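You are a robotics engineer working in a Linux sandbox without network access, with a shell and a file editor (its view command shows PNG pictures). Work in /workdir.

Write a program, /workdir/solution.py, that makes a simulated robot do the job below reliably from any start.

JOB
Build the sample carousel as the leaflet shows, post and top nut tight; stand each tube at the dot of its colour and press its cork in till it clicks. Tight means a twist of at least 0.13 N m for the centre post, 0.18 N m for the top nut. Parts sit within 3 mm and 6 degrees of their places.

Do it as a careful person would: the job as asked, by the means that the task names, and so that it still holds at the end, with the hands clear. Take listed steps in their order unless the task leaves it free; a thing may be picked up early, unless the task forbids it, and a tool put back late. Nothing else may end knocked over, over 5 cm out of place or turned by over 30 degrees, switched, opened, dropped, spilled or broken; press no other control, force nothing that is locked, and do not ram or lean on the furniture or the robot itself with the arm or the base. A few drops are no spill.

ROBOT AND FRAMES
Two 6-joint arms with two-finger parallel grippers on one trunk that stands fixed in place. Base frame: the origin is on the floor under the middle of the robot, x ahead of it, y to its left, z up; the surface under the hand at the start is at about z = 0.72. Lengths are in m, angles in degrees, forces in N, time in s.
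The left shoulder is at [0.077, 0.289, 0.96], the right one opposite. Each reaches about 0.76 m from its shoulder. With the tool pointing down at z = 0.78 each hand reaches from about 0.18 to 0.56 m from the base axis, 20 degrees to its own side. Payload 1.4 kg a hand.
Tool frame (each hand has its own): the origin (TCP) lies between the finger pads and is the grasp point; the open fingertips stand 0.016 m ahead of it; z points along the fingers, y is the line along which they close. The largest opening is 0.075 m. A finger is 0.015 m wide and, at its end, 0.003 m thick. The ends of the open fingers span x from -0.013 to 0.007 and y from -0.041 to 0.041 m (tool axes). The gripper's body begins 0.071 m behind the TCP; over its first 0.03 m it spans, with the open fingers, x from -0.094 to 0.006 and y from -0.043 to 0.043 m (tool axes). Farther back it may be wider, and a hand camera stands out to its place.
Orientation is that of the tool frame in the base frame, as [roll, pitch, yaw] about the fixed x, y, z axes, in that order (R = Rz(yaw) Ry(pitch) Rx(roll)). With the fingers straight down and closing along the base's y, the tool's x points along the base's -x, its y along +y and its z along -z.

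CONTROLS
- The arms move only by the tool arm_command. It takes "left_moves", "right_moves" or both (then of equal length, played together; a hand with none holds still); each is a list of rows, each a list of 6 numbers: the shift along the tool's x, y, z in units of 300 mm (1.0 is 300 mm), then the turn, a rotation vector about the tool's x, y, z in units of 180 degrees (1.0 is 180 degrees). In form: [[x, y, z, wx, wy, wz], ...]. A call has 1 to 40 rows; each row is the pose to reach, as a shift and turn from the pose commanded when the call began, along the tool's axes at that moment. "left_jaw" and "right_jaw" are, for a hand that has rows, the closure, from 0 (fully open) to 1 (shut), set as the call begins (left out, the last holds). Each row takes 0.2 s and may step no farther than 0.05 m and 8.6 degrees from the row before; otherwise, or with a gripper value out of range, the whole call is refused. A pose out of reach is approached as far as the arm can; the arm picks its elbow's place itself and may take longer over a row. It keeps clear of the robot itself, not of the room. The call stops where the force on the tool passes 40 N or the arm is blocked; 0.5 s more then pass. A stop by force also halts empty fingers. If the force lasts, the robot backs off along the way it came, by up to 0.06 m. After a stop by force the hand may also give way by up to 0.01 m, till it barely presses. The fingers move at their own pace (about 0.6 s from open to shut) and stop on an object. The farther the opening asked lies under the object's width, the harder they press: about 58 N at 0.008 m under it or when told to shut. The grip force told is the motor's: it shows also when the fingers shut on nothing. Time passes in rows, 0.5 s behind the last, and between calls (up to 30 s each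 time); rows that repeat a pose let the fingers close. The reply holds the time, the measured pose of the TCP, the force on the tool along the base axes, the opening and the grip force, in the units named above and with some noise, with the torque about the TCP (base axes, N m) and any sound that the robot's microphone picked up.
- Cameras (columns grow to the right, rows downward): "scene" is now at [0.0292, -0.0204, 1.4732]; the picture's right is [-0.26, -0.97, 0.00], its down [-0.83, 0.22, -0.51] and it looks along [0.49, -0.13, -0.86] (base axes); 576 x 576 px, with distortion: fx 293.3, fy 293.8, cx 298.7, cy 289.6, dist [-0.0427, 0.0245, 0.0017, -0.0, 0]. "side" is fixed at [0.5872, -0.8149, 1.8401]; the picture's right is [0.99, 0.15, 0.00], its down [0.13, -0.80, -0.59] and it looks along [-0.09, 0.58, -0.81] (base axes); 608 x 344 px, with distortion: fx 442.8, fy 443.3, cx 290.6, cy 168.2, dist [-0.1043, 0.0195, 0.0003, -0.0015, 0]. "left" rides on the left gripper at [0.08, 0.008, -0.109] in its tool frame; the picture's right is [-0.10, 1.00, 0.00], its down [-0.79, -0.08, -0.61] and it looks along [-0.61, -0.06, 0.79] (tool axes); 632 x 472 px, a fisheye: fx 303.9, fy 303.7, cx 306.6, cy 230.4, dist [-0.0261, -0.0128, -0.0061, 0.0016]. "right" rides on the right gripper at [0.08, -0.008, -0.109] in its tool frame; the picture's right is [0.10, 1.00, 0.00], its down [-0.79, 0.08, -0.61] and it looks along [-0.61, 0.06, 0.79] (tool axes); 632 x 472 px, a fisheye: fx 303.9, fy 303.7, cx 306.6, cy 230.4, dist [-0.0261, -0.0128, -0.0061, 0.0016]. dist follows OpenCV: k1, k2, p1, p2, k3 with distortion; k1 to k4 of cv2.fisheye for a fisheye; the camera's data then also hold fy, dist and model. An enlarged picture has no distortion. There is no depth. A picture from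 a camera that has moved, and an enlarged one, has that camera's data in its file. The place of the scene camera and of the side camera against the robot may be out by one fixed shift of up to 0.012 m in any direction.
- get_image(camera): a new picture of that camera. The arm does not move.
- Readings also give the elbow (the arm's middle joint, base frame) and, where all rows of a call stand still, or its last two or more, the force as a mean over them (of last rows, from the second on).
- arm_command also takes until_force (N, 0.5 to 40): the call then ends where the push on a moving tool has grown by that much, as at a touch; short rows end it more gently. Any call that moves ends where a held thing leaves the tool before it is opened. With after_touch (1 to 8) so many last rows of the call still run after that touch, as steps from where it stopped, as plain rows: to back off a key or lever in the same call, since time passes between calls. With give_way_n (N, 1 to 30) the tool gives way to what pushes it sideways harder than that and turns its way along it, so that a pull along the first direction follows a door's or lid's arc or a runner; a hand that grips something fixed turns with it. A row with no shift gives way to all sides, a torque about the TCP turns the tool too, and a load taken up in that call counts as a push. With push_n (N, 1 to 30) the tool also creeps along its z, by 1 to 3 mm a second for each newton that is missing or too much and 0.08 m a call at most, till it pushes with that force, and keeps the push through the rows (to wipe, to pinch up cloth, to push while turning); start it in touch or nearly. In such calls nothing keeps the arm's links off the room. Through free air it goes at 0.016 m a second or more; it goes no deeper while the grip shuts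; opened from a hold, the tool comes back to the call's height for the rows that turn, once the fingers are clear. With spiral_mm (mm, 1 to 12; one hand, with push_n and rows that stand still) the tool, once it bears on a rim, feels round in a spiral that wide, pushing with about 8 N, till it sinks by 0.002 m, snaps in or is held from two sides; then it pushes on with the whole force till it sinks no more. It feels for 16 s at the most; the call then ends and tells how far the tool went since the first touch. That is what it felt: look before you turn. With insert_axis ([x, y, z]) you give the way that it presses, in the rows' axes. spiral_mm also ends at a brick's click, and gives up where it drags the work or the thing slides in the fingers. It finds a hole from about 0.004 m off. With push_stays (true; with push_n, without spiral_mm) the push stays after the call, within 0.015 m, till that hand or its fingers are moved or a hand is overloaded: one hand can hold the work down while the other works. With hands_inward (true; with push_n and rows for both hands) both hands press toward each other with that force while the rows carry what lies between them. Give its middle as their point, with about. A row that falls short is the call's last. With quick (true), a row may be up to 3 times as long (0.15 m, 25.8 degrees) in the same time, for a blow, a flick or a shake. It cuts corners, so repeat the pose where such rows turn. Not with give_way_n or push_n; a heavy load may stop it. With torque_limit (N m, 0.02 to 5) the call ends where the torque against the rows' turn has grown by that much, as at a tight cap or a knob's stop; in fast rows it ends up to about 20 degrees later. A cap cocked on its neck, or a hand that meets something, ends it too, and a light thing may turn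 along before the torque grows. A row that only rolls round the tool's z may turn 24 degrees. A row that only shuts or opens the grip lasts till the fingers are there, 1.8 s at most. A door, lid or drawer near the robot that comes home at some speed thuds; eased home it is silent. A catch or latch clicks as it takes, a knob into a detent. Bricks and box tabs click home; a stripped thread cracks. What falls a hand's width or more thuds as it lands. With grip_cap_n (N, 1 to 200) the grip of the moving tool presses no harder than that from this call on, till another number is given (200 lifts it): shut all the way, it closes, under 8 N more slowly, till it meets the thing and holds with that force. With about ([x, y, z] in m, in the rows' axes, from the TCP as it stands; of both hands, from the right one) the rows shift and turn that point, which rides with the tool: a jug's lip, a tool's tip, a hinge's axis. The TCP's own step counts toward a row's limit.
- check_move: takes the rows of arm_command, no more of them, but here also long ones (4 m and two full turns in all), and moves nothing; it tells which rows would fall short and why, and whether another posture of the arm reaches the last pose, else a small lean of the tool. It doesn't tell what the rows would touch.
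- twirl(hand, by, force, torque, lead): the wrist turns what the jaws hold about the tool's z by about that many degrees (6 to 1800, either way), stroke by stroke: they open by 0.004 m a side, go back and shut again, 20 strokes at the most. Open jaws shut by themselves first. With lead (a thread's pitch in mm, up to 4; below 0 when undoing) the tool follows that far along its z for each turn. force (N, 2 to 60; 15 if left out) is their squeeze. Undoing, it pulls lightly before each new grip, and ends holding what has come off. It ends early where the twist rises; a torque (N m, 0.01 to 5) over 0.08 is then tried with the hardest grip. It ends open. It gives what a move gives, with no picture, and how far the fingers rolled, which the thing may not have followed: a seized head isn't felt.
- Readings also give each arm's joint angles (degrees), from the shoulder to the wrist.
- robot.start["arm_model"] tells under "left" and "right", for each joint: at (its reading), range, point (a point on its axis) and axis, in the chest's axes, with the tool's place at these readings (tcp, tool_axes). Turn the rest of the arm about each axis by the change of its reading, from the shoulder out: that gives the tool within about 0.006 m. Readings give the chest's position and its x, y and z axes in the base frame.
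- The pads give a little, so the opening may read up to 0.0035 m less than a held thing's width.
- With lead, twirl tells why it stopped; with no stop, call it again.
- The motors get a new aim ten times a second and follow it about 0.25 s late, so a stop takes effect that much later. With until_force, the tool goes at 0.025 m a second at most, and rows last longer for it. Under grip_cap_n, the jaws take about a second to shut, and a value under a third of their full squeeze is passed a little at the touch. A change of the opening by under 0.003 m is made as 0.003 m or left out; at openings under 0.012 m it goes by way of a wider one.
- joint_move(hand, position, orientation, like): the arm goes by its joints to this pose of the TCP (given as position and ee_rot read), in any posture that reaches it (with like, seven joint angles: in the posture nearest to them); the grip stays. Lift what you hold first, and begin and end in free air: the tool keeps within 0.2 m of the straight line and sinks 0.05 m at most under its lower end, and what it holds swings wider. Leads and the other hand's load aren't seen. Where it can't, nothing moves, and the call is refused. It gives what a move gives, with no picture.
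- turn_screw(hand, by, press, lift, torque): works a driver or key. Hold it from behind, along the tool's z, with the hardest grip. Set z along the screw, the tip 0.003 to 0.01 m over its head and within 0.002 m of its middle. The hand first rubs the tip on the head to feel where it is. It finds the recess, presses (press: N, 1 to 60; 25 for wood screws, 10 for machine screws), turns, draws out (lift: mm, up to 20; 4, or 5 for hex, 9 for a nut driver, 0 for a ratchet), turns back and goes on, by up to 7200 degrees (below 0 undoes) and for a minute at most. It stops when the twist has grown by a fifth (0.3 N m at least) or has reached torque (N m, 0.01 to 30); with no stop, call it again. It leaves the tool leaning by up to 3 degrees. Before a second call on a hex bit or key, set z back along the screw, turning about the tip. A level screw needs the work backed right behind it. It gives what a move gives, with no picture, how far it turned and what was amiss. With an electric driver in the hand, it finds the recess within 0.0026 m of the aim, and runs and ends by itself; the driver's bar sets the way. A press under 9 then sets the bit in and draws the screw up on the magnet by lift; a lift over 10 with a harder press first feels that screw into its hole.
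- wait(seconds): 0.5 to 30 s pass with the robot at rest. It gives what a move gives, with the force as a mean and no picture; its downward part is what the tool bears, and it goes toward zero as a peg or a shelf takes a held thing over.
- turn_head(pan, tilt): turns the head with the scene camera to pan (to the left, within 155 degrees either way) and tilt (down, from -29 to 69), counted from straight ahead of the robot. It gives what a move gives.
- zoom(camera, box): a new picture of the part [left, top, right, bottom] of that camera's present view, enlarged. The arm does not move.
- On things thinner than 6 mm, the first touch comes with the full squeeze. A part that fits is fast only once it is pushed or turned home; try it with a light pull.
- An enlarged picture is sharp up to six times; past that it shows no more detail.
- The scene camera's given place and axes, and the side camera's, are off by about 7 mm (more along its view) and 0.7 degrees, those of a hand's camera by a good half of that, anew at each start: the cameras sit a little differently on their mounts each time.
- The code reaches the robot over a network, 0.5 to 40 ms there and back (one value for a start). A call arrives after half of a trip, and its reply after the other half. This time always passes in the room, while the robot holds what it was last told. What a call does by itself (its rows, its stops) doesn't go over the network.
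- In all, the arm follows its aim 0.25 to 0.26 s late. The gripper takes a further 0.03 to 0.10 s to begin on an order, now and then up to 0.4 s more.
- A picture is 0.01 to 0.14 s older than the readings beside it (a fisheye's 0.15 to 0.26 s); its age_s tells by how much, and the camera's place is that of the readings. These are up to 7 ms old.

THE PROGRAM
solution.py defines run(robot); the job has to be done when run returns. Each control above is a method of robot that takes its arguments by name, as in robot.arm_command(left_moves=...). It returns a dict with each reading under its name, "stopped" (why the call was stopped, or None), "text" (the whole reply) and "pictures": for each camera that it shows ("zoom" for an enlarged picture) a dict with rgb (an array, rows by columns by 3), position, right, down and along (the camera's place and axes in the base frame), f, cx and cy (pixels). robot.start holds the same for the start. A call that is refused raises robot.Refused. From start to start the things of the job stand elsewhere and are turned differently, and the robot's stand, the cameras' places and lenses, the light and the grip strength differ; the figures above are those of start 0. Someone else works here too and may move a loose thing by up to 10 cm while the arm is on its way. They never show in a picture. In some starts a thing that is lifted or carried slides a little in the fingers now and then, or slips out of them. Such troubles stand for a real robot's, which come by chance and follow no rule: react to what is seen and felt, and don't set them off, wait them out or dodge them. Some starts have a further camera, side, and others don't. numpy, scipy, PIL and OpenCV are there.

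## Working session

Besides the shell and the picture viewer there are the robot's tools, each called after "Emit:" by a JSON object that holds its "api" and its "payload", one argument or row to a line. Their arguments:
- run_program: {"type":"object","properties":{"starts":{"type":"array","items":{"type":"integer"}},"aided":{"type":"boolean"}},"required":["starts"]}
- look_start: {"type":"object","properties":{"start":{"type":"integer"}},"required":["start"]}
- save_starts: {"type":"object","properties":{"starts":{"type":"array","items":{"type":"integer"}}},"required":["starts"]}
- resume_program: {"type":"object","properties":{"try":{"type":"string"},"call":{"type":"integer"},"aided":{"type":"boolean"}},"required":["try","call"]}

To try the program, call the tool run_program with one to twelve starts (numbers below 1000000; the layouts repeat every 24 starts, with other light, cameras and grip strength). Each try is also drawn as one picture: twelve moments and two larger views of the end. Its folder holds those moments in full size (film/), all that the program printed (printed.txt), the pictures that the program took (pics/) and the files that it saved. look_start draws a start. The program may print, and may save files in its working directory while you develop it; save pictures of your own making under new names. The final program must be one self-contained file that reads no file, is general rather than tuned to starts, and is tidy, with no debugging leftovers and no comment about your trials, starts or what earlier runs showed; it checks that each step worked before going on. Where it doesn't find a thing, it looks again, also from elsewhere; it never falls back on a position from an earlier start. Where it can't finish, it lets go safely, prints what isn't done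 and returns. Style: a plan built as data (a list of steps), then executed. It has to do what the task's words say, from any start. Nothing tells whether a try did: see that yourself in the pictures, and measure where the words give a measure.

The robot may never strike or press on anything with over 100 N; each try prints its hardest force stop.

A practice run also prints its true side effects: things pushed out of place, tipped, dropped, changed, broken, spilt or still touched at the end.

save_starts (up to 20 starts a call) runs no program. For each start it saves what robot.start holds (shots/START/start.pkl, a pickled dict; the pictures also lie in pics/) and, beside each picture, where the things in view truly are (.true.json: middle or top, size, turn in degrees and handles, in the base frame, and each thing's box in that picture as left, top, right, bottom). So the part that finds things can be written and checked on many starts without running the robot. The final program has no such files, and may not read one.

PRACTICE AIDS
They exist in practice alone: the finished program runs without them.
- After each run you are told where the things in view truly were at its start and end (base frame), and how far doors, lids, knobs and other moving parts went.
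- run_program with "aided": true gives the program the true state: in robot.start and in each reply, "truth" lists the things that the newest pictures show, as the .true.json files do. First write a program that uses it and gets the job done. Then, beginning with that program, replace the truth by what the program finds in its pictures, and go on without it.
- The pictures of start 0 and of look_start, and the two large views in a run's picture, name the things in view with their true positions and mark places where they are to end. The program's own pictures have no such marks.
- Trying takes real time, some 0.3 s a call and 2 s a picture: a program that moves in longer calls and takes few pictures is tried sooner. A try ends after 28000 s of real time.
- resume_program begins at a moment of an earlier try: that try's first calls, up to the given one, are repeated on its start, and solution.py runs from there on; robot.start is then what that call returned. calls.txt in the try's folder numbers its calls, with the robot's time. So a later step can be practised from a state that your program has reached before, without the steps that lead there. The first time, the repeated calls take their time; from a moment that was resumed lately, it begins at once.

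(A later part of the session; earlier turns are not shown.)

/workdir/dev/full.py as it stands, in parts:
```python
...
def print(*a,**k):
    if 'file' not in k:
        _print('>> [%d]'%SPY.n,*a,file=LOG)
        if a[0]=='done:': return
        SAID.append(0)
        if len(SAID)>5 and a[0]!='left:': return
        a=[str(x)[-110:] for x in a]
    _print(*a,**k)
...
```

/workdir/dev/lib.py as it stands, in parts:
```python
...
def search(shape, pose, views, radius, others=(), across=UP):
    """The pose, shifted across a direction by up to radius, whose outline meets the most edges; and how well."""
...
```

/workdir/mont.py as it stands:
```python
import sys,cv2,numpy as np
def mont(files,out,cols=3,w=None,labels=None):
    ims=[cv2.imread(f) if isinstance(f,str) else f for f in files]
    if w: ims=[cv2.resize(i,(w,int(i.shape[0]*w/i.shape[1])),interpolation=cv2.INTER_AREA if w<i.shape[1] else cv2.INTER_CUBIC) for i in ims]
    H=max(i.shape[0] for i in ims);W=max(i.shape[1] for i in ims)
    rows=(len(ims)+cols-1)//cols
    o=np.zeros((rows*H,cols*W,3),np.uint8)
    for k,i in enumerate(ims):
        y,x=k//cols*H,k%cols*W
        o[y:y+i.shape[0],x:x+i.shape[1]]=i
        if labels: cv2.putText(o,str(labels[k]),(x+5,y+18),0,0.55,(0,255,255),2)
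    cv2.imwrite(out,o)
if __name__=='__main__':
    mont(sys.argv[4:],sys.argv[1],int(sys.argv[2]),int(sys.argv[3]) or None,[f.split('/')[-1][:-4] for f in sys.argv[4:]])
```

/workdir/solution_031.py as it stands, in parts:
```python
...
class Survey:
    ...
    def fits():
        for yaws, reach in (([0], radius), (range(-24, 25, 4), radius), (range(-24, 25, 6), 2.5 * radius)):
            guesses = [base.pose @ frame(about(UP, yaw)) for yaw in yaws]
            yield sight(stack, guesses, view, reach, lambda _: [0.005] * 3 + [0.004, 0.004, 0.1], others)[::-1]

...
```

```bash
cd /workdir; grep -n "pick disc" runs/032_*/dev.log | cut -c1-170; awk '/pick disc/{f=1} f{print; n++} n>62{exit}' runs/032_start101/dev.log | cut -c1-170
```

```text
runs/032_start100/dev.log:237: [274] pick disc at [ 235 -211  720] axis [-0.   -0.01  1.  ]: right lean -16 az 0 mark 13
runs/032_start1008/dev.log:259: [300] pick disc at [ 238 -345  720] axis [0. 0. 1.]: right lean -24 az 24 mark 15
runs/032_start1008/dev.log:407: [468] pick disc at [ 241 -301  720] axis [-0. -0.  1.]: right lean 0 az -24 mark 15
runs/032_start101/dev.log:188: [215] pick disc at [ 221 -377  720] axis [ 0. -0.  1.]: right lean -16 az 8 mark 16
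runs/032_start101/dev.log:335: [376] pick disc at [ 228 -365  720] axis [ 0. -0.  1.]: right lean -24 az 22 mark 14
runs/032_start101/dev.log:483: [542] pick disc at [ 219 -330  720] axis [0. 0. 1.]: right lean -16 az 70 mark 14
runs/032_start1010/dev.log:252: [297] pick disc at [ 513 -355  720] axis [-0.  0.  1.]: right lean 24 az 339 mark 17
runs/032_start1014/dev.log:305: [345] pick disc at [ 419 -335  720] axis [ 0. -0.  1.]: right lean 8 az 291 mark 16
runs/032_start1015/dev.log:268: [332] pick disc at [ 391 -340  721] axis [-0.  0.  1.]: right lean 0 az 294 mark 15
runs/032_start1027/dev.log:285: [350] pick disc at [ 265 -248  722] axis [ 0.01 -0.    1.  ]: right lean 16 az 38 mark 14
runs/032_start97/dev.log:276: [317] pick disc at [ 273 -170  720] axis [ 0. -0.  1.]: right lean 24 az 51 mark 16
 [215] pick disc at [ 221 -377  720] axis [ 0. -0.  1.]: right lean -16 az 8 mark 16
  [217] moved right to [ 223 -376  777] off 3.8 mm 0.7 deg F [-0. -0.  0.] w 33.0 cpu 0.2
  [218] fit DISC_recog 0.80 at [ 218.6 -374.8  721.3] moved [-1.5  2.9  1.3  0.   0.1 -0. ]
  [219] push 0 miss [-1.5 -1.2 -0.3] turn [-0.1  0.  -0. ] Fz 0.8 Tz 0.00 w 33.0
  [220] push 0 miss [-1.9  0.2 -0.7] turn [-0.1  0.3  0.1] Fz 0.1 Tz 0.00 w 33.0
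  [221] push 0 miss [ 0.7  0.7 -0.7] turn [0.  0.1 0.2] Fz 0.5 Tz 0.00 w 33.0
  [222] closed w 22.8 g 36
  [223] push 0 miss [-1.2  0.5 -1.1] turn [-0.1  0.1 -0.1] Fz -1.6 Tz -0.01 w 22.8
  [225] fit DISC_load 0.77 at [ 217.5 -373.7  760. ] moved [ 1.2 -0.3  0.2  0.1  0.3  0. ]
  [227] moved right to [ 435 -180  865] off 3.9 mm 0.6 deg F [-2. -1. -1.] w 22.8 cpu 0.0
  [228] fit DISC_load 0.78 at [ 434.1 -184.7  845.4] moved [-0.1  0.2  0.1 -0.  -0.1  0.1]
  [229] fit STACK_match 0.84 at [ 433.3 -183.7  721.4] moved [0.2 1.4 0.9 0.  0.2 0. ]
  [230] push 0 miss [-1.   1.1 -0.3] turn [ 0.3 -0.1  0.1] Fz -1.3 Tz 0.03 w 22.8
 [230] work_in catch 0.0270 az 317
  [231] push 0 miss [ 0.3 -0.4  0.8] turn [-0.  0.  0.] Fz 0.7 Tz -0.04 w 22.8
  [232] push 2 miss [0.2 0.7 5.3] turn [-0.3  0.1 -0. ] Fz 4.5 Tz -0.01 w 22.8
  [233] push 0 miss [-0.  -0.6 -4.4] turn [-0.7  0.5 -0. ] Fz -1.0 Tz -0.03 w 22.8
  [234] push 0 miss [ 0.7 -0.5 -1. ] turn [-0.5  0.2 -0. ] Fz -0.7 Tz -0.04 w 22.8
  [235] push 2 miss [0.1 0.7 5.2] turn [-0.3 -0.   0.1] Fz 3.7 Tz 0.02 w 22.8
  [236] push 0 miss [-0.5 -0.7 -4.1] turn [-0.6  0.5 -0. ] Fz -1.6 Tz -0.01 w 22.8
  [237] push 0 miss [ 0.5  0.  -1.1] turn [-0.3  0.   0. ] Fz -0.8 Tz -0.04 w 22.8
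  [238] push 2 miss [1.3 1.7 5.2] turn [-0.2 -0.4  0.2] Fz 5.0 Tz 0.02 w 22.8
  [239] push 0 miss [-0.7 -0.4 -5.3] turn [-0.8  0.8  0.1] Fz -1.3 Tz 0.00 w 22.8
  [240] push 0 miss [ 0.7  0.3 -3. ] turn [-0.7  0.5  0.1] Fz -1.0 Tz -0.01 w 22.8
  [241] push 2 miss [1.1 0.9 5. ] turn [-1.  -0.3  0.3] Fz 6.7 Tz 0.03 w 22.8
  [242] push 0 miss [-0.9 -0.8 -5.4] turn [-1.1  0.6  0.2] Fz -0.6 Tz -0.01 w 22.8
  [243] push 0 miss [ 0.1 -0.9 -1.2] turn [-0.7  0.3  0.4] Fz 0.6 Tz -0.01 w 22.8
  [244] push 2 miss [1.9 0.4 5.3] turn [-0.6 -0.2  0.1] Fz 3.1 Tz -0.01 w 22.8
  [245] push 0 miss [-0.6 -1.1 -5.7] turn [-1.1  0.7  0. ] Fz -0.5 Tz -0.04 w 22.8
  [246] push 0 miss [ 1.4  0.5 -2.3] turn [-0.8  0.3  0.1] Fz 0.2 Tz 0.01 w 22.8
  [247] push 2 miss [1.  0.6 5.1] turn [-0.7 -0.2  0.3] Fz 4.5 Tz -0.01 w 22.8
  [248] push 0 miss [-0.2 -0.8 -5.1] turn [-0.9  0.5  0.3] Fz -0.7 Tz 0.01 w 22.8
  [249] push 0 miss [-0.6  0.7  0.4] turn [-0.7 -0.   0.3] Fz -0.7 Tz 0.02 w 22.8
  [250] push 2 miss [0.6 1.6 5.1] turn [-0.1 -0.1  0.2] Fz 4.6 Tz 0.00 w 22.8
  [251] push 0 miss [-0.2  0.6 -4.5] turn [-0.6  0.6  0.2] Fz -1.4 Tz -0.01 w 22.8
  [252] push 0 miss [-0.8 -0.4 -5.4] turn [-0.6  0.8  0.2] Fz -2.0 Tz 0.04 w 22.8
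  [254] moved right to [ 434 -181  866] off 1.2 mm 0.2 deg F [ 1.  1. -1.] w 22.8 cpu 0.0
  [255] fit DISC_load 0.79 at [ 431.8 -183.8  843.9] moved [ 0.   0.   0.  -0.2  0.   0.1]
  [256] fit STACK_match 0.75 at [ 433.7 -184.8  721.5] moved [-1.1  0.5  0.1  0.1  0.2 -0.4]
  [257] push 0 miss [0.9 0.7 5.4] turn [ 0.1 -0.8 -0. ] Fz 0.5 Tz 0.01 w 22.8
 [257] work_in catch 0.0270 az 317
  [258] push 0 miss [0.6 0.4 0. ] turn [ 0.3 -0.   0.1] Fz -0.3 Tz 0.00 w 22.8
  [259] push 2 miss [0.2 1.7 4.9] turn [ 0.2  0.1 -0.1] Fz 5.0 Tz 0.00 w 22.8
  [260] push 0 miss [-1.8 -0.5 -7.2] turn [-0.1  0.8 -0.2] Fz -1.6 Tz 0.00 w 22.8
  [261] push 0 miss [-0.4  0.9 -2.7] turn [ 0.   0.4 -0.1] Fz -0.5 Tz -0.02 w 22.8
  [262] push 2 miss [0.1 1.7 5.3] turn [ 0.  -0.1 -0. ] Fz 4.6 Tz -0.03 w 22.8
  [263] push 0 miss [-1.2  0.2 -6.1] turn [-0.3  0.5  0.2] Fz -0.2 Tz 0.06 w 22.8
  [264] push 0 miss [ 0.7  0.3 -1. ] turn [0.1 0.  0.1] Fz 0.2 Tz 0.02 w 22.8
  [265] push 2 miss [1.1 0.1 4.9] turn [ 0.  -0.3  0.1] Fz 5.2 Tz -0.01 w 22.8
  [266] push 0 miss [-0.6 -0.6 -5.2] turn [-0.4  0.7  0.1] Fz -1.6 Tz -0.01 w 22.8
  [267] push 0 miss [ 0.9 -0.4 -1.5] turn [-0.   0.3  0.2] Fz 0.1 Tz 0.04 w 22.8
  [268] push 2 miss [0.9 0.2 5. ] turn [ 0.1 -0.3  0. ] Fz 4.4 Tz 0.00 w 22.8
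  [269] push 0 miss [-1.2  0.1 -5.1] turn [-0.1  0.3  0.2] Fz -1.5 Tz 0.04 w 22.8
  [270] push 0 miss [-0.5 -1.1 -2.5] turn [0.1 0.2 0.1] Fz 0.0 Tz 0.02 w 22.8
  [271] push 2 miss [0.4 0.6 4.9] turn [ 0.2 -0.2  0.1] Fz 3.0 Tz 0.02 w 22.8
  [272] push 0 miss [-0.8 -1.2 -5.9] turn [-0.1  0.7 -0. ] Fz -1.0 Tz -0.01 w 22.8
  [273] push 0 miss [-0.3  0.9 -2.3] turn [0.2 0.4 0.1] Fz 0.2 Tz -0.01 w 22.8
  [274] push 2 miss [0.8 1.6 5. ] turn [ 0.3 -0.1  0.1] Fz 5.5 Tz 0.01 w 22.8
  [275] push 0 miss [-1.4 -0.2 -6.1] turn [-0.2  0.7  0.1] Fz -1.3 Tz 0.01 w 22.8
  [276] push 0 miss [-0.7  0.6 -1.1] turn [0.1 0.2 0.1] Fz -0.3 Tz -0.03 w 22.8
  [277] push 2 miss [0.5 1.8 5.1] turn [ 0.3 -0.1  0.1] Fz 4.1 Tz 0.00 w 22.8
  [278] push 0 miss [-2.4  0.2 -6.8] turn [-0.2  0.7  0.1] Fz -1.2 Tz 0.01 w 22.8
  [279] push 0 miss [-1.1 -0.2 -6.6] turn [-0.1  0.6  0.1] Fz -0.9 Tz -0.01 w 22.8
```

```bash
cd /workdir; ls runs/032_start101/ov | sed -n 1,60p | tr '\n' ' '; python3 mont.py /tmp/m.png 2 1260 runs/032_start101/ov/0228* runs/032_start101/ov/0229* runs/032_start101/ov/0255* runs/032_start101/ov/0256*; awk '/pick disc/{f++} f>=3{print; n++} n>40{exit}' runs/032_start101/dev.log | cut -c1-170
```

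```text
0088_POST_recog.jpg 0088_POST_right.jpg 0091_POST_recog.jpg 0091_POST_right.jpg 0098_POST_load.jpg 0101_POST_load.jpg 0109_POST_recog.jpg 0117_POST_load.jpg 0120_POST_load.jpg 0121_STACK_match.jpg 0127_POST_on_ca.jpg 0127_STACK_match.jpg 0132_POST_on_ca.jpg 0132_STACK_match.jpg 0135_POST_on_ca.jpg 0135_STACK_match.jpg 0189_POST_on_ca.jpg 0189_STACK_match.jpg 0215_POST_on_ca.jpg 0215_STACK_match.jpg 0218_DISC_recog.jpg 0225_DISC_load.jpg 0228_DISC_load.jpg 0229_STACK_match.jpg 0255_DISC_load.jpg 0256_STACK_match.jpg 0282_DISC_load.jpg 0283_STACK_match.jpg 0309_DISC_load.jpg 0310_STACK_match.jpg 0338_DISC_load.jpg 0376_STACK_match.jpg 0379_DISC_recog.jpg 0385_DISC_load.jpg 0388_DISC_load.jpg 0389_STACK_match.jpg 0415_DISC_load.jpg 0416_STACK_match.jpg 0442_DISC_load.jpg 0443_STACK_match.jpg 0469_DISC_load.jpg 0470_STACK_match.jpg 0498_DISC_load.jpg 0542_STACK_match.jpg 0545_DISC_recog.jpg 0551_DISC_load.jpg 0554_DISC_load.jpg 0555_STACK_match.jpg 0581_DISC_load.jpg 0582_STACK_match.jpg 0608_DISC_load.jpg 0609_STACK_match.jpg 0635_DISC_load.jpg 0636_STACK_match.jpg 0660_DISC_on_ca.jpg 0660_STACK_match.jpg 0665_DISC_on_ca.jpg 0665_STACK_match.jpg 0668_NUT_recog.jpg 0674_NUT_load.jpg  [542] pick disc at [ 219 -330  720] axis [0. 0. 1.]: right lean -16 az 70 mark 14
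  [544] moved right to [ 220 -329  777] off 1.9 mm 0.9 deg F [ 0. -0.  1.] w 33.7 cpu 0.0
  [545] fit DISC_recog 0.78 at [ 218.3 -331.   721.3] moved [-0.1 -0.6  1.3 -0.1  0.1 -0.3]
  [546] push 0 miss [-2.4  0.6 -0.5] turn [-0.2  0.4  0.2] Fz 1.9 Tz -0.01 w 33.7
  [547] push 0 miss [0.1 0.4 0.4] turn [-0.2  0.4  0.1] Fz 1.8 Tz -0.02 w 33.7
  [548] closed w 22.4 g 35
  [549] push 0 miss [-1.1 -1.  -2.3] turn [-0.   0.1 -0.1] Fz -2.7 Tz -0.04 w 22.4
  [551] fit DISC_load 0.77 at [ 215.8 -331.   759.1] moved [ 0.   0.3  0.5 -0.2  0.1 -0.7]
  [553] moved right to [ 435 -181  865] off 1.2 mm 0.8 deg F [-2. -1. -1.] w 22.4 cpu 0.0
  [554] fit DISC_load 0.78 at [ 433.7 -183.7  842. ] moved [-0.2  0.1  0.1 -0.1 -0.1 -0.1]
  [555] fit STACK_match 0.81 at [ 432.8 -184.3  721.5] moved [ 0.8  2.3  1.5 -0.   0.2  0.2]
  [556] push 0 miss [-0.3  1.   1.7] turn [-0.   0.3 -0.1] Fz -0.2 Tz -0.04 w 22.4
 [556] work_in catch 0.0270 az 329
  [557] push 0 miss [0.4 0.2 1.3] turn [ 0.  -0.2  0.3] Fz -0.6 Tz -0.01 w 22.4
  [558] push 2 miss [0.5 0.9 5.2] turn [-0.1 -0.2  0.3] Fz 4.0 Tz -0.01 w 22.4
  [559] push 0 miss [-1.1 -1.3 -2.4] turn [-0.5  0.2  0.4] Fz -2.1 Tz -0.02 w 22.4
  [560] push 0 miss [-0.2 -0.5  1.3] turn [-0.3 -0.2  0.5] Fz 0.2 Tz -0.04 w 22.4
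  [561] push 2 miss [ 0.5 -0.2  4.9] turn [-0.2 -0.4  0.6] Fz 4.0 Tz -0.02 w 22.4
  [562] push 0 miss [-0.9 -0.7 -4.3] turn [-0.7  0.5  0.7] Fz -1.5 Tz 0.00 w 22.4
  [563] push 0 miss [0.6 0.1 1. ] turn [-0.3  0.   0.7] Fz -0.2 Tz 0.00 w 22.4
  [564] push 2 miss [ 1.  -0.8  5.2] turn [-0.2 -0.4  0.3] Fz 3.5 Tz -0.07 w 22.4
  [565] push 0 miss [-0.9 -1.3 -4.1] turn [-0.5  0.2  0.4] Fz -2.8 Tz -0.01 w 22.4
  [566] push 0 miss [-0.2 -0.9  0.1] turn [-0.3 -0.1  0.5] Fz -1.1 Tz -0.01 w 22.4
  [567] push 2 miss [-0.6  0.1  5. ] turn [-0.3 -0.2  0.5] Fz 3.8 Tz 0.02 w 22.4
  [568] push 0 miss [-1.3 -1.8 -3.6] turn [-0.7  0.5  0.3] Fz -1.6 Tz 0.01 w 22.4
  [569] push 0 miss [0.  0.2 2.1] turn [-0.4 -0.2  0.4] Fz 0.1 Tz 0.00 w 22.4
  [570] push 2 miss [0.1 0.6 5.1] turn [-0.3 -0.4  0.5] Fz 3.4 Tz 0.02 w 22.4
  [571] push 0 miss [-0.8 -0.9 -4.1] turn [-0.7  0.3  0.4] Fz -1.5 Tz -0.02 w 22.4
  [572] push 0 miss [-0.5  0.2 -1.3] turn [-0.5  0.1  0.4] Fz -1.6 Tz 0.00 w 22.4
  [573] push 2 miss [0.4 0.3 5.2] turn [-0.3 -0.4  0.5] Fz 5.0 Tz 0.03 w 22.4
  [574] push 0 miss [-0.9 -1.3 -3.4] turn [-0.5  0.2  0.4] Fz -2.0 Tz 0.02 w 22.4
  [575] push 0 miss [-0.2 -0.5  2.4] turn [-0.3 -0.3  0.3] Fz -0.1 Tz -0.03 w 22.4
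  [576] push 2 miss [0.7 1.9 5.3] turn [-0.2 -0.4  0.8] Fz 4.1 Tz 0.03 w 22.4
  [577] push 0 miss [-1.6 -0.2 -3.8] turn [-0.5  0.2  0.7] Fz -1.0 Tz 0.00 w 22.4
  [578] push 0 miss [-0.7 -0.6 -3.3] turn [-0.5  0.2  0.7] Fz -0.4 Tz 0.01 w 22.4
  [580] moved right to [ 433 -182  866] off 1.5 mm 0.5 deg F [-0. -0. -1.] w 22.4 cpu 0.0
  [581] fit DISC_load 0.79 at [ 431.  -184.6  844. ] moved [ 0.   0.  -0.   0.  -0.1 -0.4]
  [582] fit STACK_match 0.77 at [ 433.9 -183.9  721.2] moved [-0.5 -1.  -0.3  0.   0.2 -0.1]
  [583] push 0 miss [0.4 2.  4.6] turn [ 0.4 -0.4 -0.3] Fz 1.1 Tz 0.03 w 22.4
 [583] work_in catch 0.0270 az 329
  [584] push 0 miss [-0.3 -0.8 -0.7] turn [ 0.1  0.1 -0. ] Fz -0.1 Tz 0.00 w 22.4
```

View /tmp/m.png

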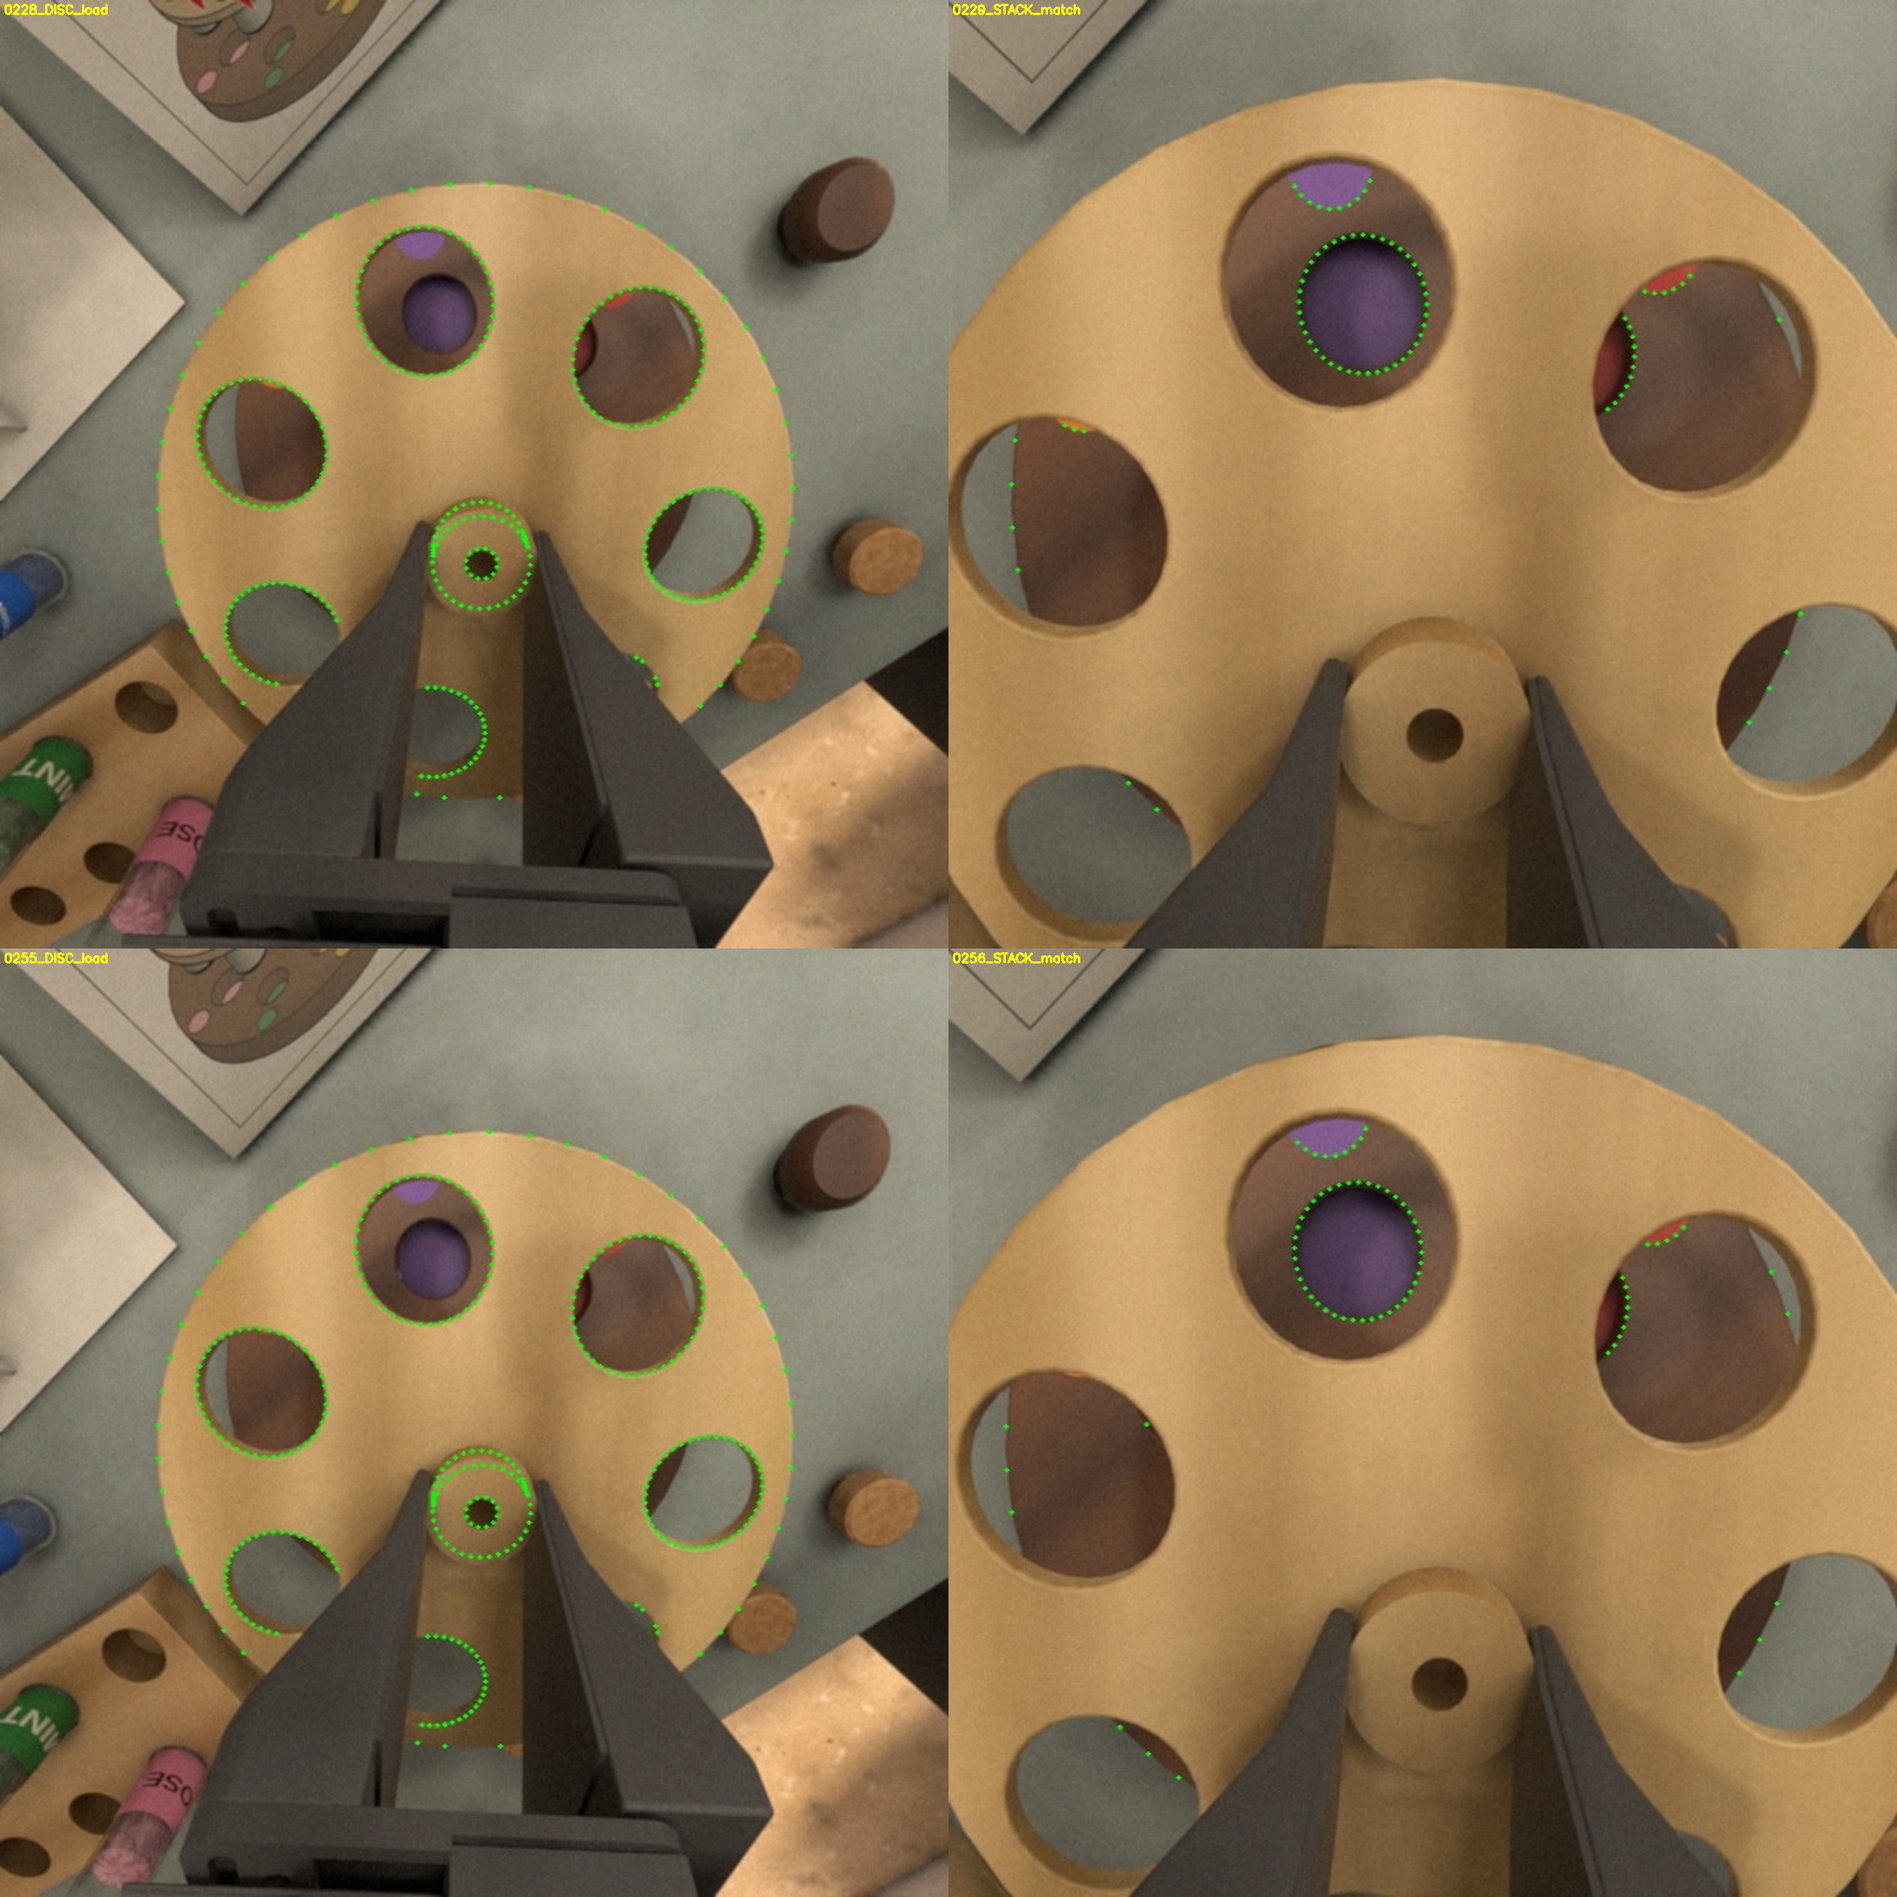

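```bash
cd /workdir; grep -n "pick disc" runs/0{28,29,30,31}_*/dev.log | cut -c1-170 | sed 's/runs.//; s/.dev.log//; s/axis \[.*\]//' | awk '{print}' ; grep -c "" /dev/null; for r in 028_start76 028_start77 030_start100 030_start101; do echo $r; awk '/pick disc/{f=1} /done: slide/{exit} f{print}' runs/$r/dev.log | grep -v "push\|fit" | cut -c1-150 | head -30; done
```

```text
028_start72:207: [238] pick disc at [ 237 -344  721] : right lean 0 az 53 mark 13
028_start73:205: [237] pick disc at [ 275 -171  720] : right lean 24 az 7 mark 16
028_start74:204: [233] pick disc at [ 514 -354  720] : right lean 16 az 341 mark 17
028_start76:289: [357] pick disc at [ 234 -213  721] : right lean 0 az 277 mark 5
028_start76:292: [360] pick disc at [ 233 -212  721] : right lean -8 az 384 mark 17
028_start76:308: [377] pick disc at [ 252 -205  720] : right lean 8 az 412 mark 16
028_start78:206: [235] pick disc at [ 420 -337  720] : right lean 8 az 317 mark 17
028_start79:205: [235] pick disc at [ 390 -341  720] : right lean 0 az 265 mark 15
028_start80:195: [227] pick disc at [ 226 -266  721] : right lean 0 az 31 mark 7
028_start80:198: [230] pick disc at [ 224 -265  721] : right lean -8 az 25 mark 16
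028_start80:214: [247] pick disc at [ 254 -238  720] : right lean 8 az 428 mark 16
028_start82:198: [227] pick disc at [ 502 -361  720] : right lean 24 az 331 mark 17
028_start83:211: [243] pick disc at [ 256 -303  721] : right lean 0 az -62 mark 16
029_start84:193: [222] pick disc at [ 247 -247  720] : right lean 8 az 42 mark 15
029_start85:317: [384] pick disc at [ 547 -293  720] : right lean 24 az -34 mark 15
029_start86:203: [235] pick disc at [ 451 -319  720] : right lean 16 az 344 mark 16
029_start87:186: [216] pick disc at [ 497 -330  720] : right lean 24 az 354 mark 17
029_start87:215: [263] pick disc at [ 509 -360  720] : right lean 24 az 289 mark 17
029_start87:269: [352] pick disc at [ 508 -360  720] : right lean 24 az 341 mark 16
029_start88:229: [259] pick disc at [ 244 -191  720] : left lean 40 az 196 mark 13
029_start89:213: [244] pick disc at [ 236 -334  721] : right lean 0 az -75 mark 12
029_start90:169: [197] pick disc at [ 263 -329  721] : right lean 8 az 268 mark 16
029_start91:213: [244] pick disc at [ 264 -249  721] : right lean 16 az 35 mark 14
029_start92:255: [285] pick disc at [ 519 -335  721] : right lean 32 az -14 mark 17
029_start93:228: [257] pick disc at [ 513 -305  720] : right lean 32 az 335 mark 17
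029_start94:199: [228] pick disc at [ 506 -375  720] : right lean 16 az -14 mark 15
029_start95:188: [216] pick disc at [ 292 -314  720] : right lean 8 az 321 mark 17
030_start101:217: [257] pick disc at [ 220 -375  720] : right lean -16 az 13 mark 17
030_start101:233: [274] pick disc at [ 256 -356  720] : right lean 8 az 308 mark 16
030_start102:225: [251] pick disc at [ 423 -336  720] : right lean 8 az 312 mark 17
030_start103:209: [234] pick disc at [ 391 -340  720] : right lean 0 az 367 mark 15
030_start104:194: [223] pick disc at [ 226 -266  720] : right lean -8 az 23 mark 16
030_start104:210: [240] pick disc at [ 228 -256  720] : right lean 0 az 24 mark 11
030_start105:211: [244] pick disc at [ 359 -121  720] : left lean 16 az 286 mark 17
030_start106:200: [228] pick disc at [ 501 -363  720] : right lean 24 az 325 mark 17
030_start107:216: [243] pick disc at [ 256 -303  720] : right lean 0 az -65 mark 16
030_start96:210: [238] pick disc at [ 238 -345  720] : right lean 0 az 44 mark 14
030_start97:224: [253] pick disc at [ 274 -170  720] : right lean 24 az 58 mark 15
030_start98:204: [231] pick disc at [ 513 -356  720] : right lean 24 az 342 mark 17
030_start99:197: [224] pick disc at [ 383 -272  720] : right lean 16 az 2 mark 16
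030_start99:226: [271] pick disc at [ 424 -320  720] : right lean 16 az 312 mark 17
0
028_start76
 [357] pick disc at [ 234 -213  721] axis [-0. -0.  1.]: right lean 0 az 277 mark 5
  [359] moved right to [ 234 -213  778] off 3.7 mm 0.4 deg F [-0.  0.  1.] w 33.1 cpu 0.3
 [360] pick disc at [ 233 -212  721] axis [0. 0. 1.]: right lean -8 az 384 mark 17
  [362] moved right to [ 234 -211  778] off 1.1 mm 0.4 deg F [-0. -0.  1.] w 33.1 cpu 0.1
  [366] closed w 22.3 g 37
 [369] put_down at [ 250 -207  720] axis [0. 0. 1.] az 30
  [371] moved right to [ 250 -207  774] off 3.8 mm 0.8 deg F [-1. -0.  0.] w 22.3 cpu 0.0
 [375] let_go 
 [377] pick disc at [ 252 -205  720] axis [0. 0. 1.]: right lean 8 az 412 mark 16
  [379] moved right to [ 251 -206  777] off 3.8 mm 0.4 deg F [-0.  0.  0.] w 32.4 cpu 0.0
  [383] closed w 22.9 g 36
  [388] moved right to [451 -25 866] off 3.4 mm 0.5 deg F [-2. -2. -1.] w 22.9 cpu 0.1
 [391] work_in catch 0.0270 az 258
 [397] let_go 
028_start77
030_start100
030_start101
 [257] pick disc at [ 220 -375  720] axis [0. 0. 1.]: right lean -16 az 13 mark 17
  [259] moved right to [ 222 -373  777] off 1.3 mm 0.5 deg F [-0. -0.  0.] w 33.3 cpu 0.2
  [263] closed w 23.1 g 36
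 [266] put_down at [ 252 -357  720] axis [0. 0. 1.] az 20
  [268] moved right to [ 254 -356  773] off 1.1 mm 0.3 deg F [-1. -0. -0.] w 23.1 cpu 0.1
 [272] let_go 
 [274] pick disc at [ 256 -356  720] axis [-0. -0.  1.]: right lean 8 az 308 mark 16
  [276] moved right to [ 255 -355  777] off 3.7 mm 0.6 deg F [-0.  0.  0.] w 34.0 cpu 0.2
  [280] closed w 21.4 g 34
  [285] moved right to [ 436 -183  865] off 3.9 mm 0.6 deg F [0. 0. 0.] w 21.4 cpu 0.2
 [288] work_in catch 0.0270 az 254
 [294] let_go grep: runs/031_*/dev.log: No such file or directory
```

```bash
cd /workdir; cat > dev/t75.py <<'EOF'
import glob,re,collections,sys
res=collections.defaultdict(list)
for f in sorted(glob.glob('/workdir/runs/0[23][0-9]_*/dev.log')):
    if f.split('/')[-2][:3]<'028': continue
    kind=None
    for l in open(f):
        m=re.search(r'pick (.*?) at .*: (\w+) lean (-?\d+)',l)
        if m: kind=m.group(1).split()[-1]; lean=int(m.group(3)); n=0
        if 'push 2 miss' in l: n+=1
        if ('let_go' in l or 'set_aside' in l) and kind and n: res[kind,lean].append(n); n=0
for k in sorted(res): print(k,len(res[k]),sorted(collections.Counter(res[k]).items()))
EOF
python3 dev/t75.py
```

```text
('cork', 0) 3 [(1, 1), (3, 1), (9, 1)]
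('cork', 8) 12 [(1, 7), (2, 3), (3, 1), (5, 1)]
('cork', 16) 70 [(1, 52), (2, 3), (3, 2), (4, 6), (5, 4), (8, 2), (9, 1)]
('cork', 24) 51 [(1, 41), (2, 5), (3, 1), (5, 3), (11, 1)]
('cork', 32) 48 [(1, 30), (2, 7), (4, 2), (5, 2), (7, 1), (8, 1), (15, 1), (21, 1), (26, 1), (27, 1), (28, 1)]
('cork', 40) 47 [(1, 25), (2, 7), (3, 3), (4, 2), (5, 1), (6, 3), (8, 1), (15, 2), (16, 1), (18, 1), (21, 1)]
('disc', -24) 2 [(28, 2)]
('disc', -16) 3 [(1, 1), (28, 2)]
('disc', 0) 9 [(1, 4), (2, 2), (7, 1), (9, 1), (13, 1)]
('disc', 8) 9 [(1, 6), (2, 3)]
('disc', 16) 7 [(1, 5), (2, 2)]
('disc', 24) 9 [(1, 5), (2, 1), (3, 1), (6, 1), (8, 1)]
('disc', 32) 2 [(1, 2)]
('disc', 40) 1 [(4, 1)]
('nut', 0) 7 [(1, 5), (4, 1), (7, 1)]
('nut', 8) 12 [(1, 12)]
('nut', 16) 7 [(1, 5), (3, 1), (8, 1)]
('nut', 24) 11 [(1, 11)]
('nut', 32) 3 [(1, 3)]
('post', 0) 4 [(1, 4)]
('post', 8) 9 [(1, 9)]
('post', 16) 10 [(1, 10)]
('post', 24) 11 [(1, 11)]
('post', 32) 2 [(1, 2)]
('post', 40) 5 [(1, 4), (2, 1)]
('tube', 8) 9 [(2, 8), (3, 1)]
('tube', 16) 45 [(2, 45)]
('tube', 24) 43 [(2, 31), (3, 9), (4, 1), (13, 1), (16, 1)]
('tube', 32) 86 [(2, 56), (3, 20), (4, 3), (9, 2), (10, 2), (17, 2), (23, 1)]
('tube', 40) 85 [(1, 1), (2, 73), (3, 5), (4, 2), (5, 1), (9, 1), (10, 2)]
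```

```bash
cd /workdir; cat > dev/t76.py <<'EOF'
import glob,re,collections,sys
for f in sorted(glob.glob('/workdir/runs/0[23][0-9]_*/dev.log')):
    if f.split('/')[-2][:3]<'028': continue
    kind=None
    for i,l in enumerate(open(f)):
        m=re.search(r'pick (.*?) at .*: (\w+) lean (-?\d+)',l)
        if m: kind=m.group(1).split()[-1]; lean=int(m.group(3)); n=0; at=i+1; side=m.group(2); fits=[]
        if 'push 2 miss' in l: n+=1
        if kind and 'fit STACK' in l: fits.append(l.split()[3])
        if ('let_go' in l or 'set_aside' in l) and kind and n:
            if n>8: print(f.split('/')[-2],at,kind,side,lean,n,'aside' if 'aside' in l else '',fits)
            n=0
EOF
python3 dev/t76.py
```

```text
028_start74 530 tube right 40 10  ['0.82', '0.81', '0.74']
028_start82 836 cork right 40 18  ['0.31', '0.31', '0.36', '0.41', '0.41', '0.41', '0.44', '0.44', '0.48', '0.60']
029_start84 841 cork right 24 11  ['0.56', '0.76', '0.84']
029_start85 930 cork right 40 15  ['0.74', '0.82', '0.77', '0.73']
029_start86 480 tube left 32 17  ['0.74', '0.67', '0.60', '0.72', '0.65']
029_start87 813 cork right 40 15  ['0.73', '0.73', '0.75', '0.69']
029_start89 856 cork right 32 21 aside ['0.68', '0.60', '0.50', '0.50', '0.49', '0.25', '0.32', '0.34']
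029_start89 987 cork right 32 28 aside ['0.26', '0.45', '0.29', '0.44', '0.44', '0.45', '0.35', '0.35', '0.39', '0.42', '0.42', '0.35']
029_start89 1231 cork right 40 21 aside ['0.44', '0.44', '0.44', '0.32', '0.36', '0.30', '0.41', '0.45', '0.39', '0.23', '0.23', '0.24']
029_start92 817 cork right 40 16 aside ['0.83', '0.78', '0.77', '0.77', '0.78', '0.73']
029_start92 1217 cork right 32 26 aside ['0.70', '0.69', '0.71', '0.70', '0.74']
029_start92 1367 cork right 32 27 aside ['0.65', '0.74', '0.77', '0.76', '0.76']
029_start92 1520 cork right 32 15  ['0.74', '0.73', '0.78', '0.74']
029_start94 680 tube left 32 17 aside ['0.84', '0.83']
029_start95 519 tube right 40 9  ['0.78', '0.73', '0.74']
030_start101 498 tube right 32 10  ['0.74', '0.75', '0.75']
030_start103 209 disc right 0 13  ['0.90', '0.89', '0.90']
030_start103 867 cork right 0 9  ['0.77', '0.69', '0.75']
030_start105 475 tube left 24 16  ['0.81', '0.82', '0.81', '0.81']
030_start96 210 disc right 0 9  ['0.80', '0.84', '0.88']
030_start97 612 tube left 40 10  ['0.71', '0.66', '0.51']
032_start1008 259 disc right -24 28 aside ['0.85', '0.89', '0.86', '0.86']
032_start101 188 disc right -16 28 aside ['0.84', '0.75', '0.82', '0.77']
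032_start101 335 disc right -24 28 aside ['0.86', '0.89', '0.87', '0.88']
032_start101 483 disc right -16 28  ['0.81', '0.77', '0.82', '0.74', '0.87']
032_start101 842 tube right 32 9  ['0.77', '0.79', '0.76']
032_start1014 551 tube left 32 10  ['0.84', '0.83', '0.79']
032_start1014 724 tube left 32 23  ['0.81', '0.83', '0.82', '0.85', '0.72']
032_start1015 736 tube left 24 13  ['0.82', '0.78', '0.36', '0.71', '0.82', '0.78']
032_start97 551 tube left 32 9  ['0.76', '0.80', '0.70']
032_start97 933 cork left 16 9  ['0.75', '0.74', '0.79']
```

```bash
cd /workdir; sed -n 724,800p runs/032_start1014/dev.log | cut -c1-130 | grep -v "push 0" ; echo; sed -n 475,545p runs/030_start105/dev.log | cut -c1-130 | grep -v "push 0"
```

```text
 [767] pick green tube at [485 176 721] axis [-0.  0.  1.]: left lean 32 az 344 mark 14
  [769] moved left to [480 177 853] off 6.6 mm 1.2 deg F [-0. -0.  0.] w 36.0 cpu 0.2
  [770] fit TUBE_recog 0.56 at [482.7 178.6 720.5] moved [-1.9  2.9 -0.3  0.1 -0.2  0. ]
  [773] closed w 24.2 g 26
  [776] fit TUBE_load 0.67 at [479.8 178.3 766.5] moved [ 0.5 -1.1  0.8 -1.1 -0.3  0. ]
  [778] moved left to [360 -20 906] off 4.0 mm 0.4 deg F [ 1. -0. -0.] w 24.2 cpu 0.1
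  [779] fit TUBE_load 0.61 at [365.7 -22.4 824.5] moved [ 0.1 -0.   0.  -0.1 -0.1 -0. ]
  [780] fit STACK_match 0.81 at [393.6 -66.2 719.2] moved [-0.2 -0.5 -1.3  0.4  0.2  0.1]
 [781] work_in catch 0.0666 az -165
  [783] push 2 miss [-1.6  1.1  5.1] turn [ 0.3  0.4 -0.2] Fz 5.3 Tz 0.00 w 23.9
  [786] push 2 miss [-1.  -1.2  3.8] turn [-0.4 -0.2 -0.2] Fz 4.1 Tz 0.07 w 23.9
  [789] push 2 miss [-3.1  0.5  4.7] turn [ 0.   0.2 -0.3] Fz 5.0 Tz -0.02 w 23.9
  [792] push 2 miss [-2.5  0.1  4.2] turn [-0.   0.2 -0.4] Fz 4.1 Tz 0.05 w 23.9
  [795] push 2 miss [-2.9  0.7  4.6] turn [-0.2  0.2 -0.2] Fz 3.1 Tz 0.02 w 23.9
  [798] push 2 miss [-2.4  0.9  4.2] turn [ 0.2  0.3 -0.1] Fz 4.6 Tz 0.00 w 23.9
  [801] push 2 miss [-2.3 -0.5  4.3] turn [-0.2  0.  -0.3] Fz 5.6 Tz -0.01 w 23.9
  [805] moved left to [360 -21 905] off 2.2 mm 0.5 deg F [ 1. -1.  0.] w 23.9 cpu 0.0
  [806] fit TUBE_load 0.57 at [356.8 -16.3 822.2] moved [-10.5   4.6   0.9   3.3   7.7   0. ]
  [807] fit STACK_match 0.83 at [393.2 -66.6 719.8] moved [-0.1  0.5  0.5  0.3  0.2  0. ]
 [808] work_in catch 0.0666 az -165
  [810] push 2 miss [-1.4  1.1  4. ] turn [-0.3 -0.  -0.1] Fz 2.7 Tz 0.02 w 23.9
  [813] push 2 miss [-1.6  2.6  3.9] turn [-0.3 -0.  -0.1] Fz 3.8 Tz 0.04 w 23.9
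  [816] push 2 miss [-1.2  2.7  4.1] turn [-0.4 -0.  -0.3] Fz 4.7 Tz 0.05 w 23.9
  [819] push 2 miss [-2.1  3.1  3.9] turn [-0.2  0.1 -0.1] Fz 4.0 Tz 0.05 w 23.9
  [822] push 2 miss [-1.9  2.4  4.1] turn [-0.3  0.  -0.2] Fz 3.3 Tz 0.00 w 23.9
  [825] push 2 miss [-1.7  2.1  4. ] turn [-0.1  0.  -0.2] Fz 4.5 Tz -0.03 w 23.9
  [828] push 2 miss [-1.9  2.4  3.8] turn [-0.3  0.2 -0.1] Fz 4.0 Tz 0.03 w 23.9
  [832] moved left to [359 -20 904] off 2.0 mm 0.4 deg F [-0.  1. -1.] w 23.9 cpu 0.0
  [833] fit TUBE_load 0.61 at [362.1 -23.2 822.5] moved [-1.5  0.2  0.1  0.2  0.9  0. ]
  [834] fit STACK_match 0.82 at [393.8 -66.4 719.3] moved [-0.1 -0.5 -0.5  0.3  0.3 -0.1]
 [835] work_in catch 0.0666 az -165
  [837] push 2 miss [-0.6  0.9  4.5] turn [-0.2 -0.3  0.1] Fz 5.5 Tz 0.01 w 23.9
  [840] push 2 miss [-0.6  0.2  3.7] turn [-0.1 -0.4 -0. ] Fz 7.5 Tz -0.03 w 23.9
  [843] push 2 miss [-1.6  1.1  4.4] turn [ 0.1 -0.2 -0. ] Fz 4.9 Tz -0.02 w 23.9

 [500] pick blue tube at [398 312 721] axis [0. 0. 1.]: left lean 24 az 2 mark 15
  [502] moved left to [395 311 854] off 4.3 mm 0.4 deg F [-0. -0.  0.] w 36.1 cpu 0.0
  [503] fit TUBE_recog 0.46 at [395.5 311.  722.3] moved [-2.9 -0.6  1.3  0.2 -0.1  0. ]
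  [507] closed w 24.2 g 28
  [510] fit TUBE_load 0.79 at [392.8 310.6 770. ] moved [ 1.2 -0.1 -0.1 -0.6 -1.1 -0. ]
  [512] moved left to [364 205 906] off 2.1 mm 0.5 deg F [ 1. -0. -1.] w 24.2 cpu 0.0
  [513] fit TUBE_load 0.63 at [365.6 205.  822.6] moved [-0.   0.1  0.   0.1 -0.   0. ]
  [514] fit STACK_fits 0.81 at [351.9 153.4 718.9] moved [ 0.4  0.8 -0.8 -0.3 -0.  -0. ]
 [515] work_in catch 0.0666 az 162
  [517] push 2 miss [ 0.2 -1.3  4.2] turn [-0.5 -0.2 -0.2] Fz 7.1 Tz 0.00 w 24.2
  [520] push 2 miss [ 0.8 -0.4  4.3] turn [-0.4 -0.2 -0.4] Fz 6.1 Tz -0.02 w 24.2
  [523] push 2 miss [ 0.5 -0.3  4.2] turn [-0.4 -0.  -0.3] Fz 8.4 Tz -0.01 w 24.2
  [526] push 2 miss [-0.7  0.7  4.4] turn [-0.3  0.  -0.2] Fz 6.4 Tz 0.02 w 24.2
  [529] push 2 miss [ 0.7 -0.1  3.9] turn [-0.4 -0.4 -0.4] Fz 5.7 Tz -0.01 w 24.2
  [532] push 2 miss [1.1 1.4 4.3] turn [-0.3 -0.2 -0.2] Fz 5.4 Tz 0.00 w 24.2
  [535] push 2 miss [-0.1 -0.8  3.9] turn [-0.2 -0.  -0.2] Fz 6.9 Tz -0.03 w 24.2
  [539] moved left to [364 204 905] off 2.7 mm 0.3 deg F [-1.  0. -1.] w 24.2 cpu 0.0
  [540] fit TUBE_load 0.69 at [352.8 209.4 823.7] moved [-17.1   0.2   1.8   0.1  12.2   0.1]
  [541] fit STACK_fits 0.82 at [352.3 154.9 718.7] moved [-0.3 -1.5 -0.2 -0.3 -0.1  0.2]
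 [542] work_in catch 0.0666 az 162
  [544] push 2 miss [-3.2  0.5  4.5] turn [-0.1 -0.4  0.2] Fz 4.9 Tz 0.03 w 24.2
  [547] push 2 miss [-3.6 -1.   4.1] turn [-0.4 -0.  -0.2] Fz 6.1 Tz -0.03 w 24.2
  [550] push 2 miss [-4.7  0.4  4.7] turn [-0.3 -0.  -0.1] Fz 6.1 Tz -0.03 w 24.2
  [553] push 2 miss [-2.3  0.6  4.2] turn [-0.3 -0.2 -0.2] Fz 5.7 Tz 0.06 w 24.2
  [556] push 2 miss [-2.6  0.6  4.3] turn [-0.3 -0.4 -0. ] Fz 6.0 Tz 0.05 w 24.1
  [559] push 2 miss [-2.3  0.4  4.2] turn [-0.3 -0.1  0.1] Fz 6.0 Tz -0.02 w 24.2
  [562] push 2 miss [-3.8 -0.1  4.4] turn [-0.3 -0.   0.1] Fz 4.5 Tz -0.02 w 24.1
  [566] moved left to [363 206 904] off 2.3 mm 0.6 deg F [-1.  0. -1.] w 24.1 cpu 0.0
  [567] fit TUBE_load 0.67 at [359.1 206.9 822.5] moved [-8.9 -0.3  0.6 -0.2  6.2  0. ]
  [568] fit STACK_fits 0.81 at [352.2 153.6 718.1] moved [-0.   1.3 -0.5 -0.3  0.  -0.2]
 [569] work_in catch 0.0666 az 162
  [571] push 2 miss [-0.4  0.1 -0.6] turn [-0.2  0.1  0.1] Fz 1.1 Tz -0.02 w 24.1
 [571] work_in catch 0.0100 az 162
```

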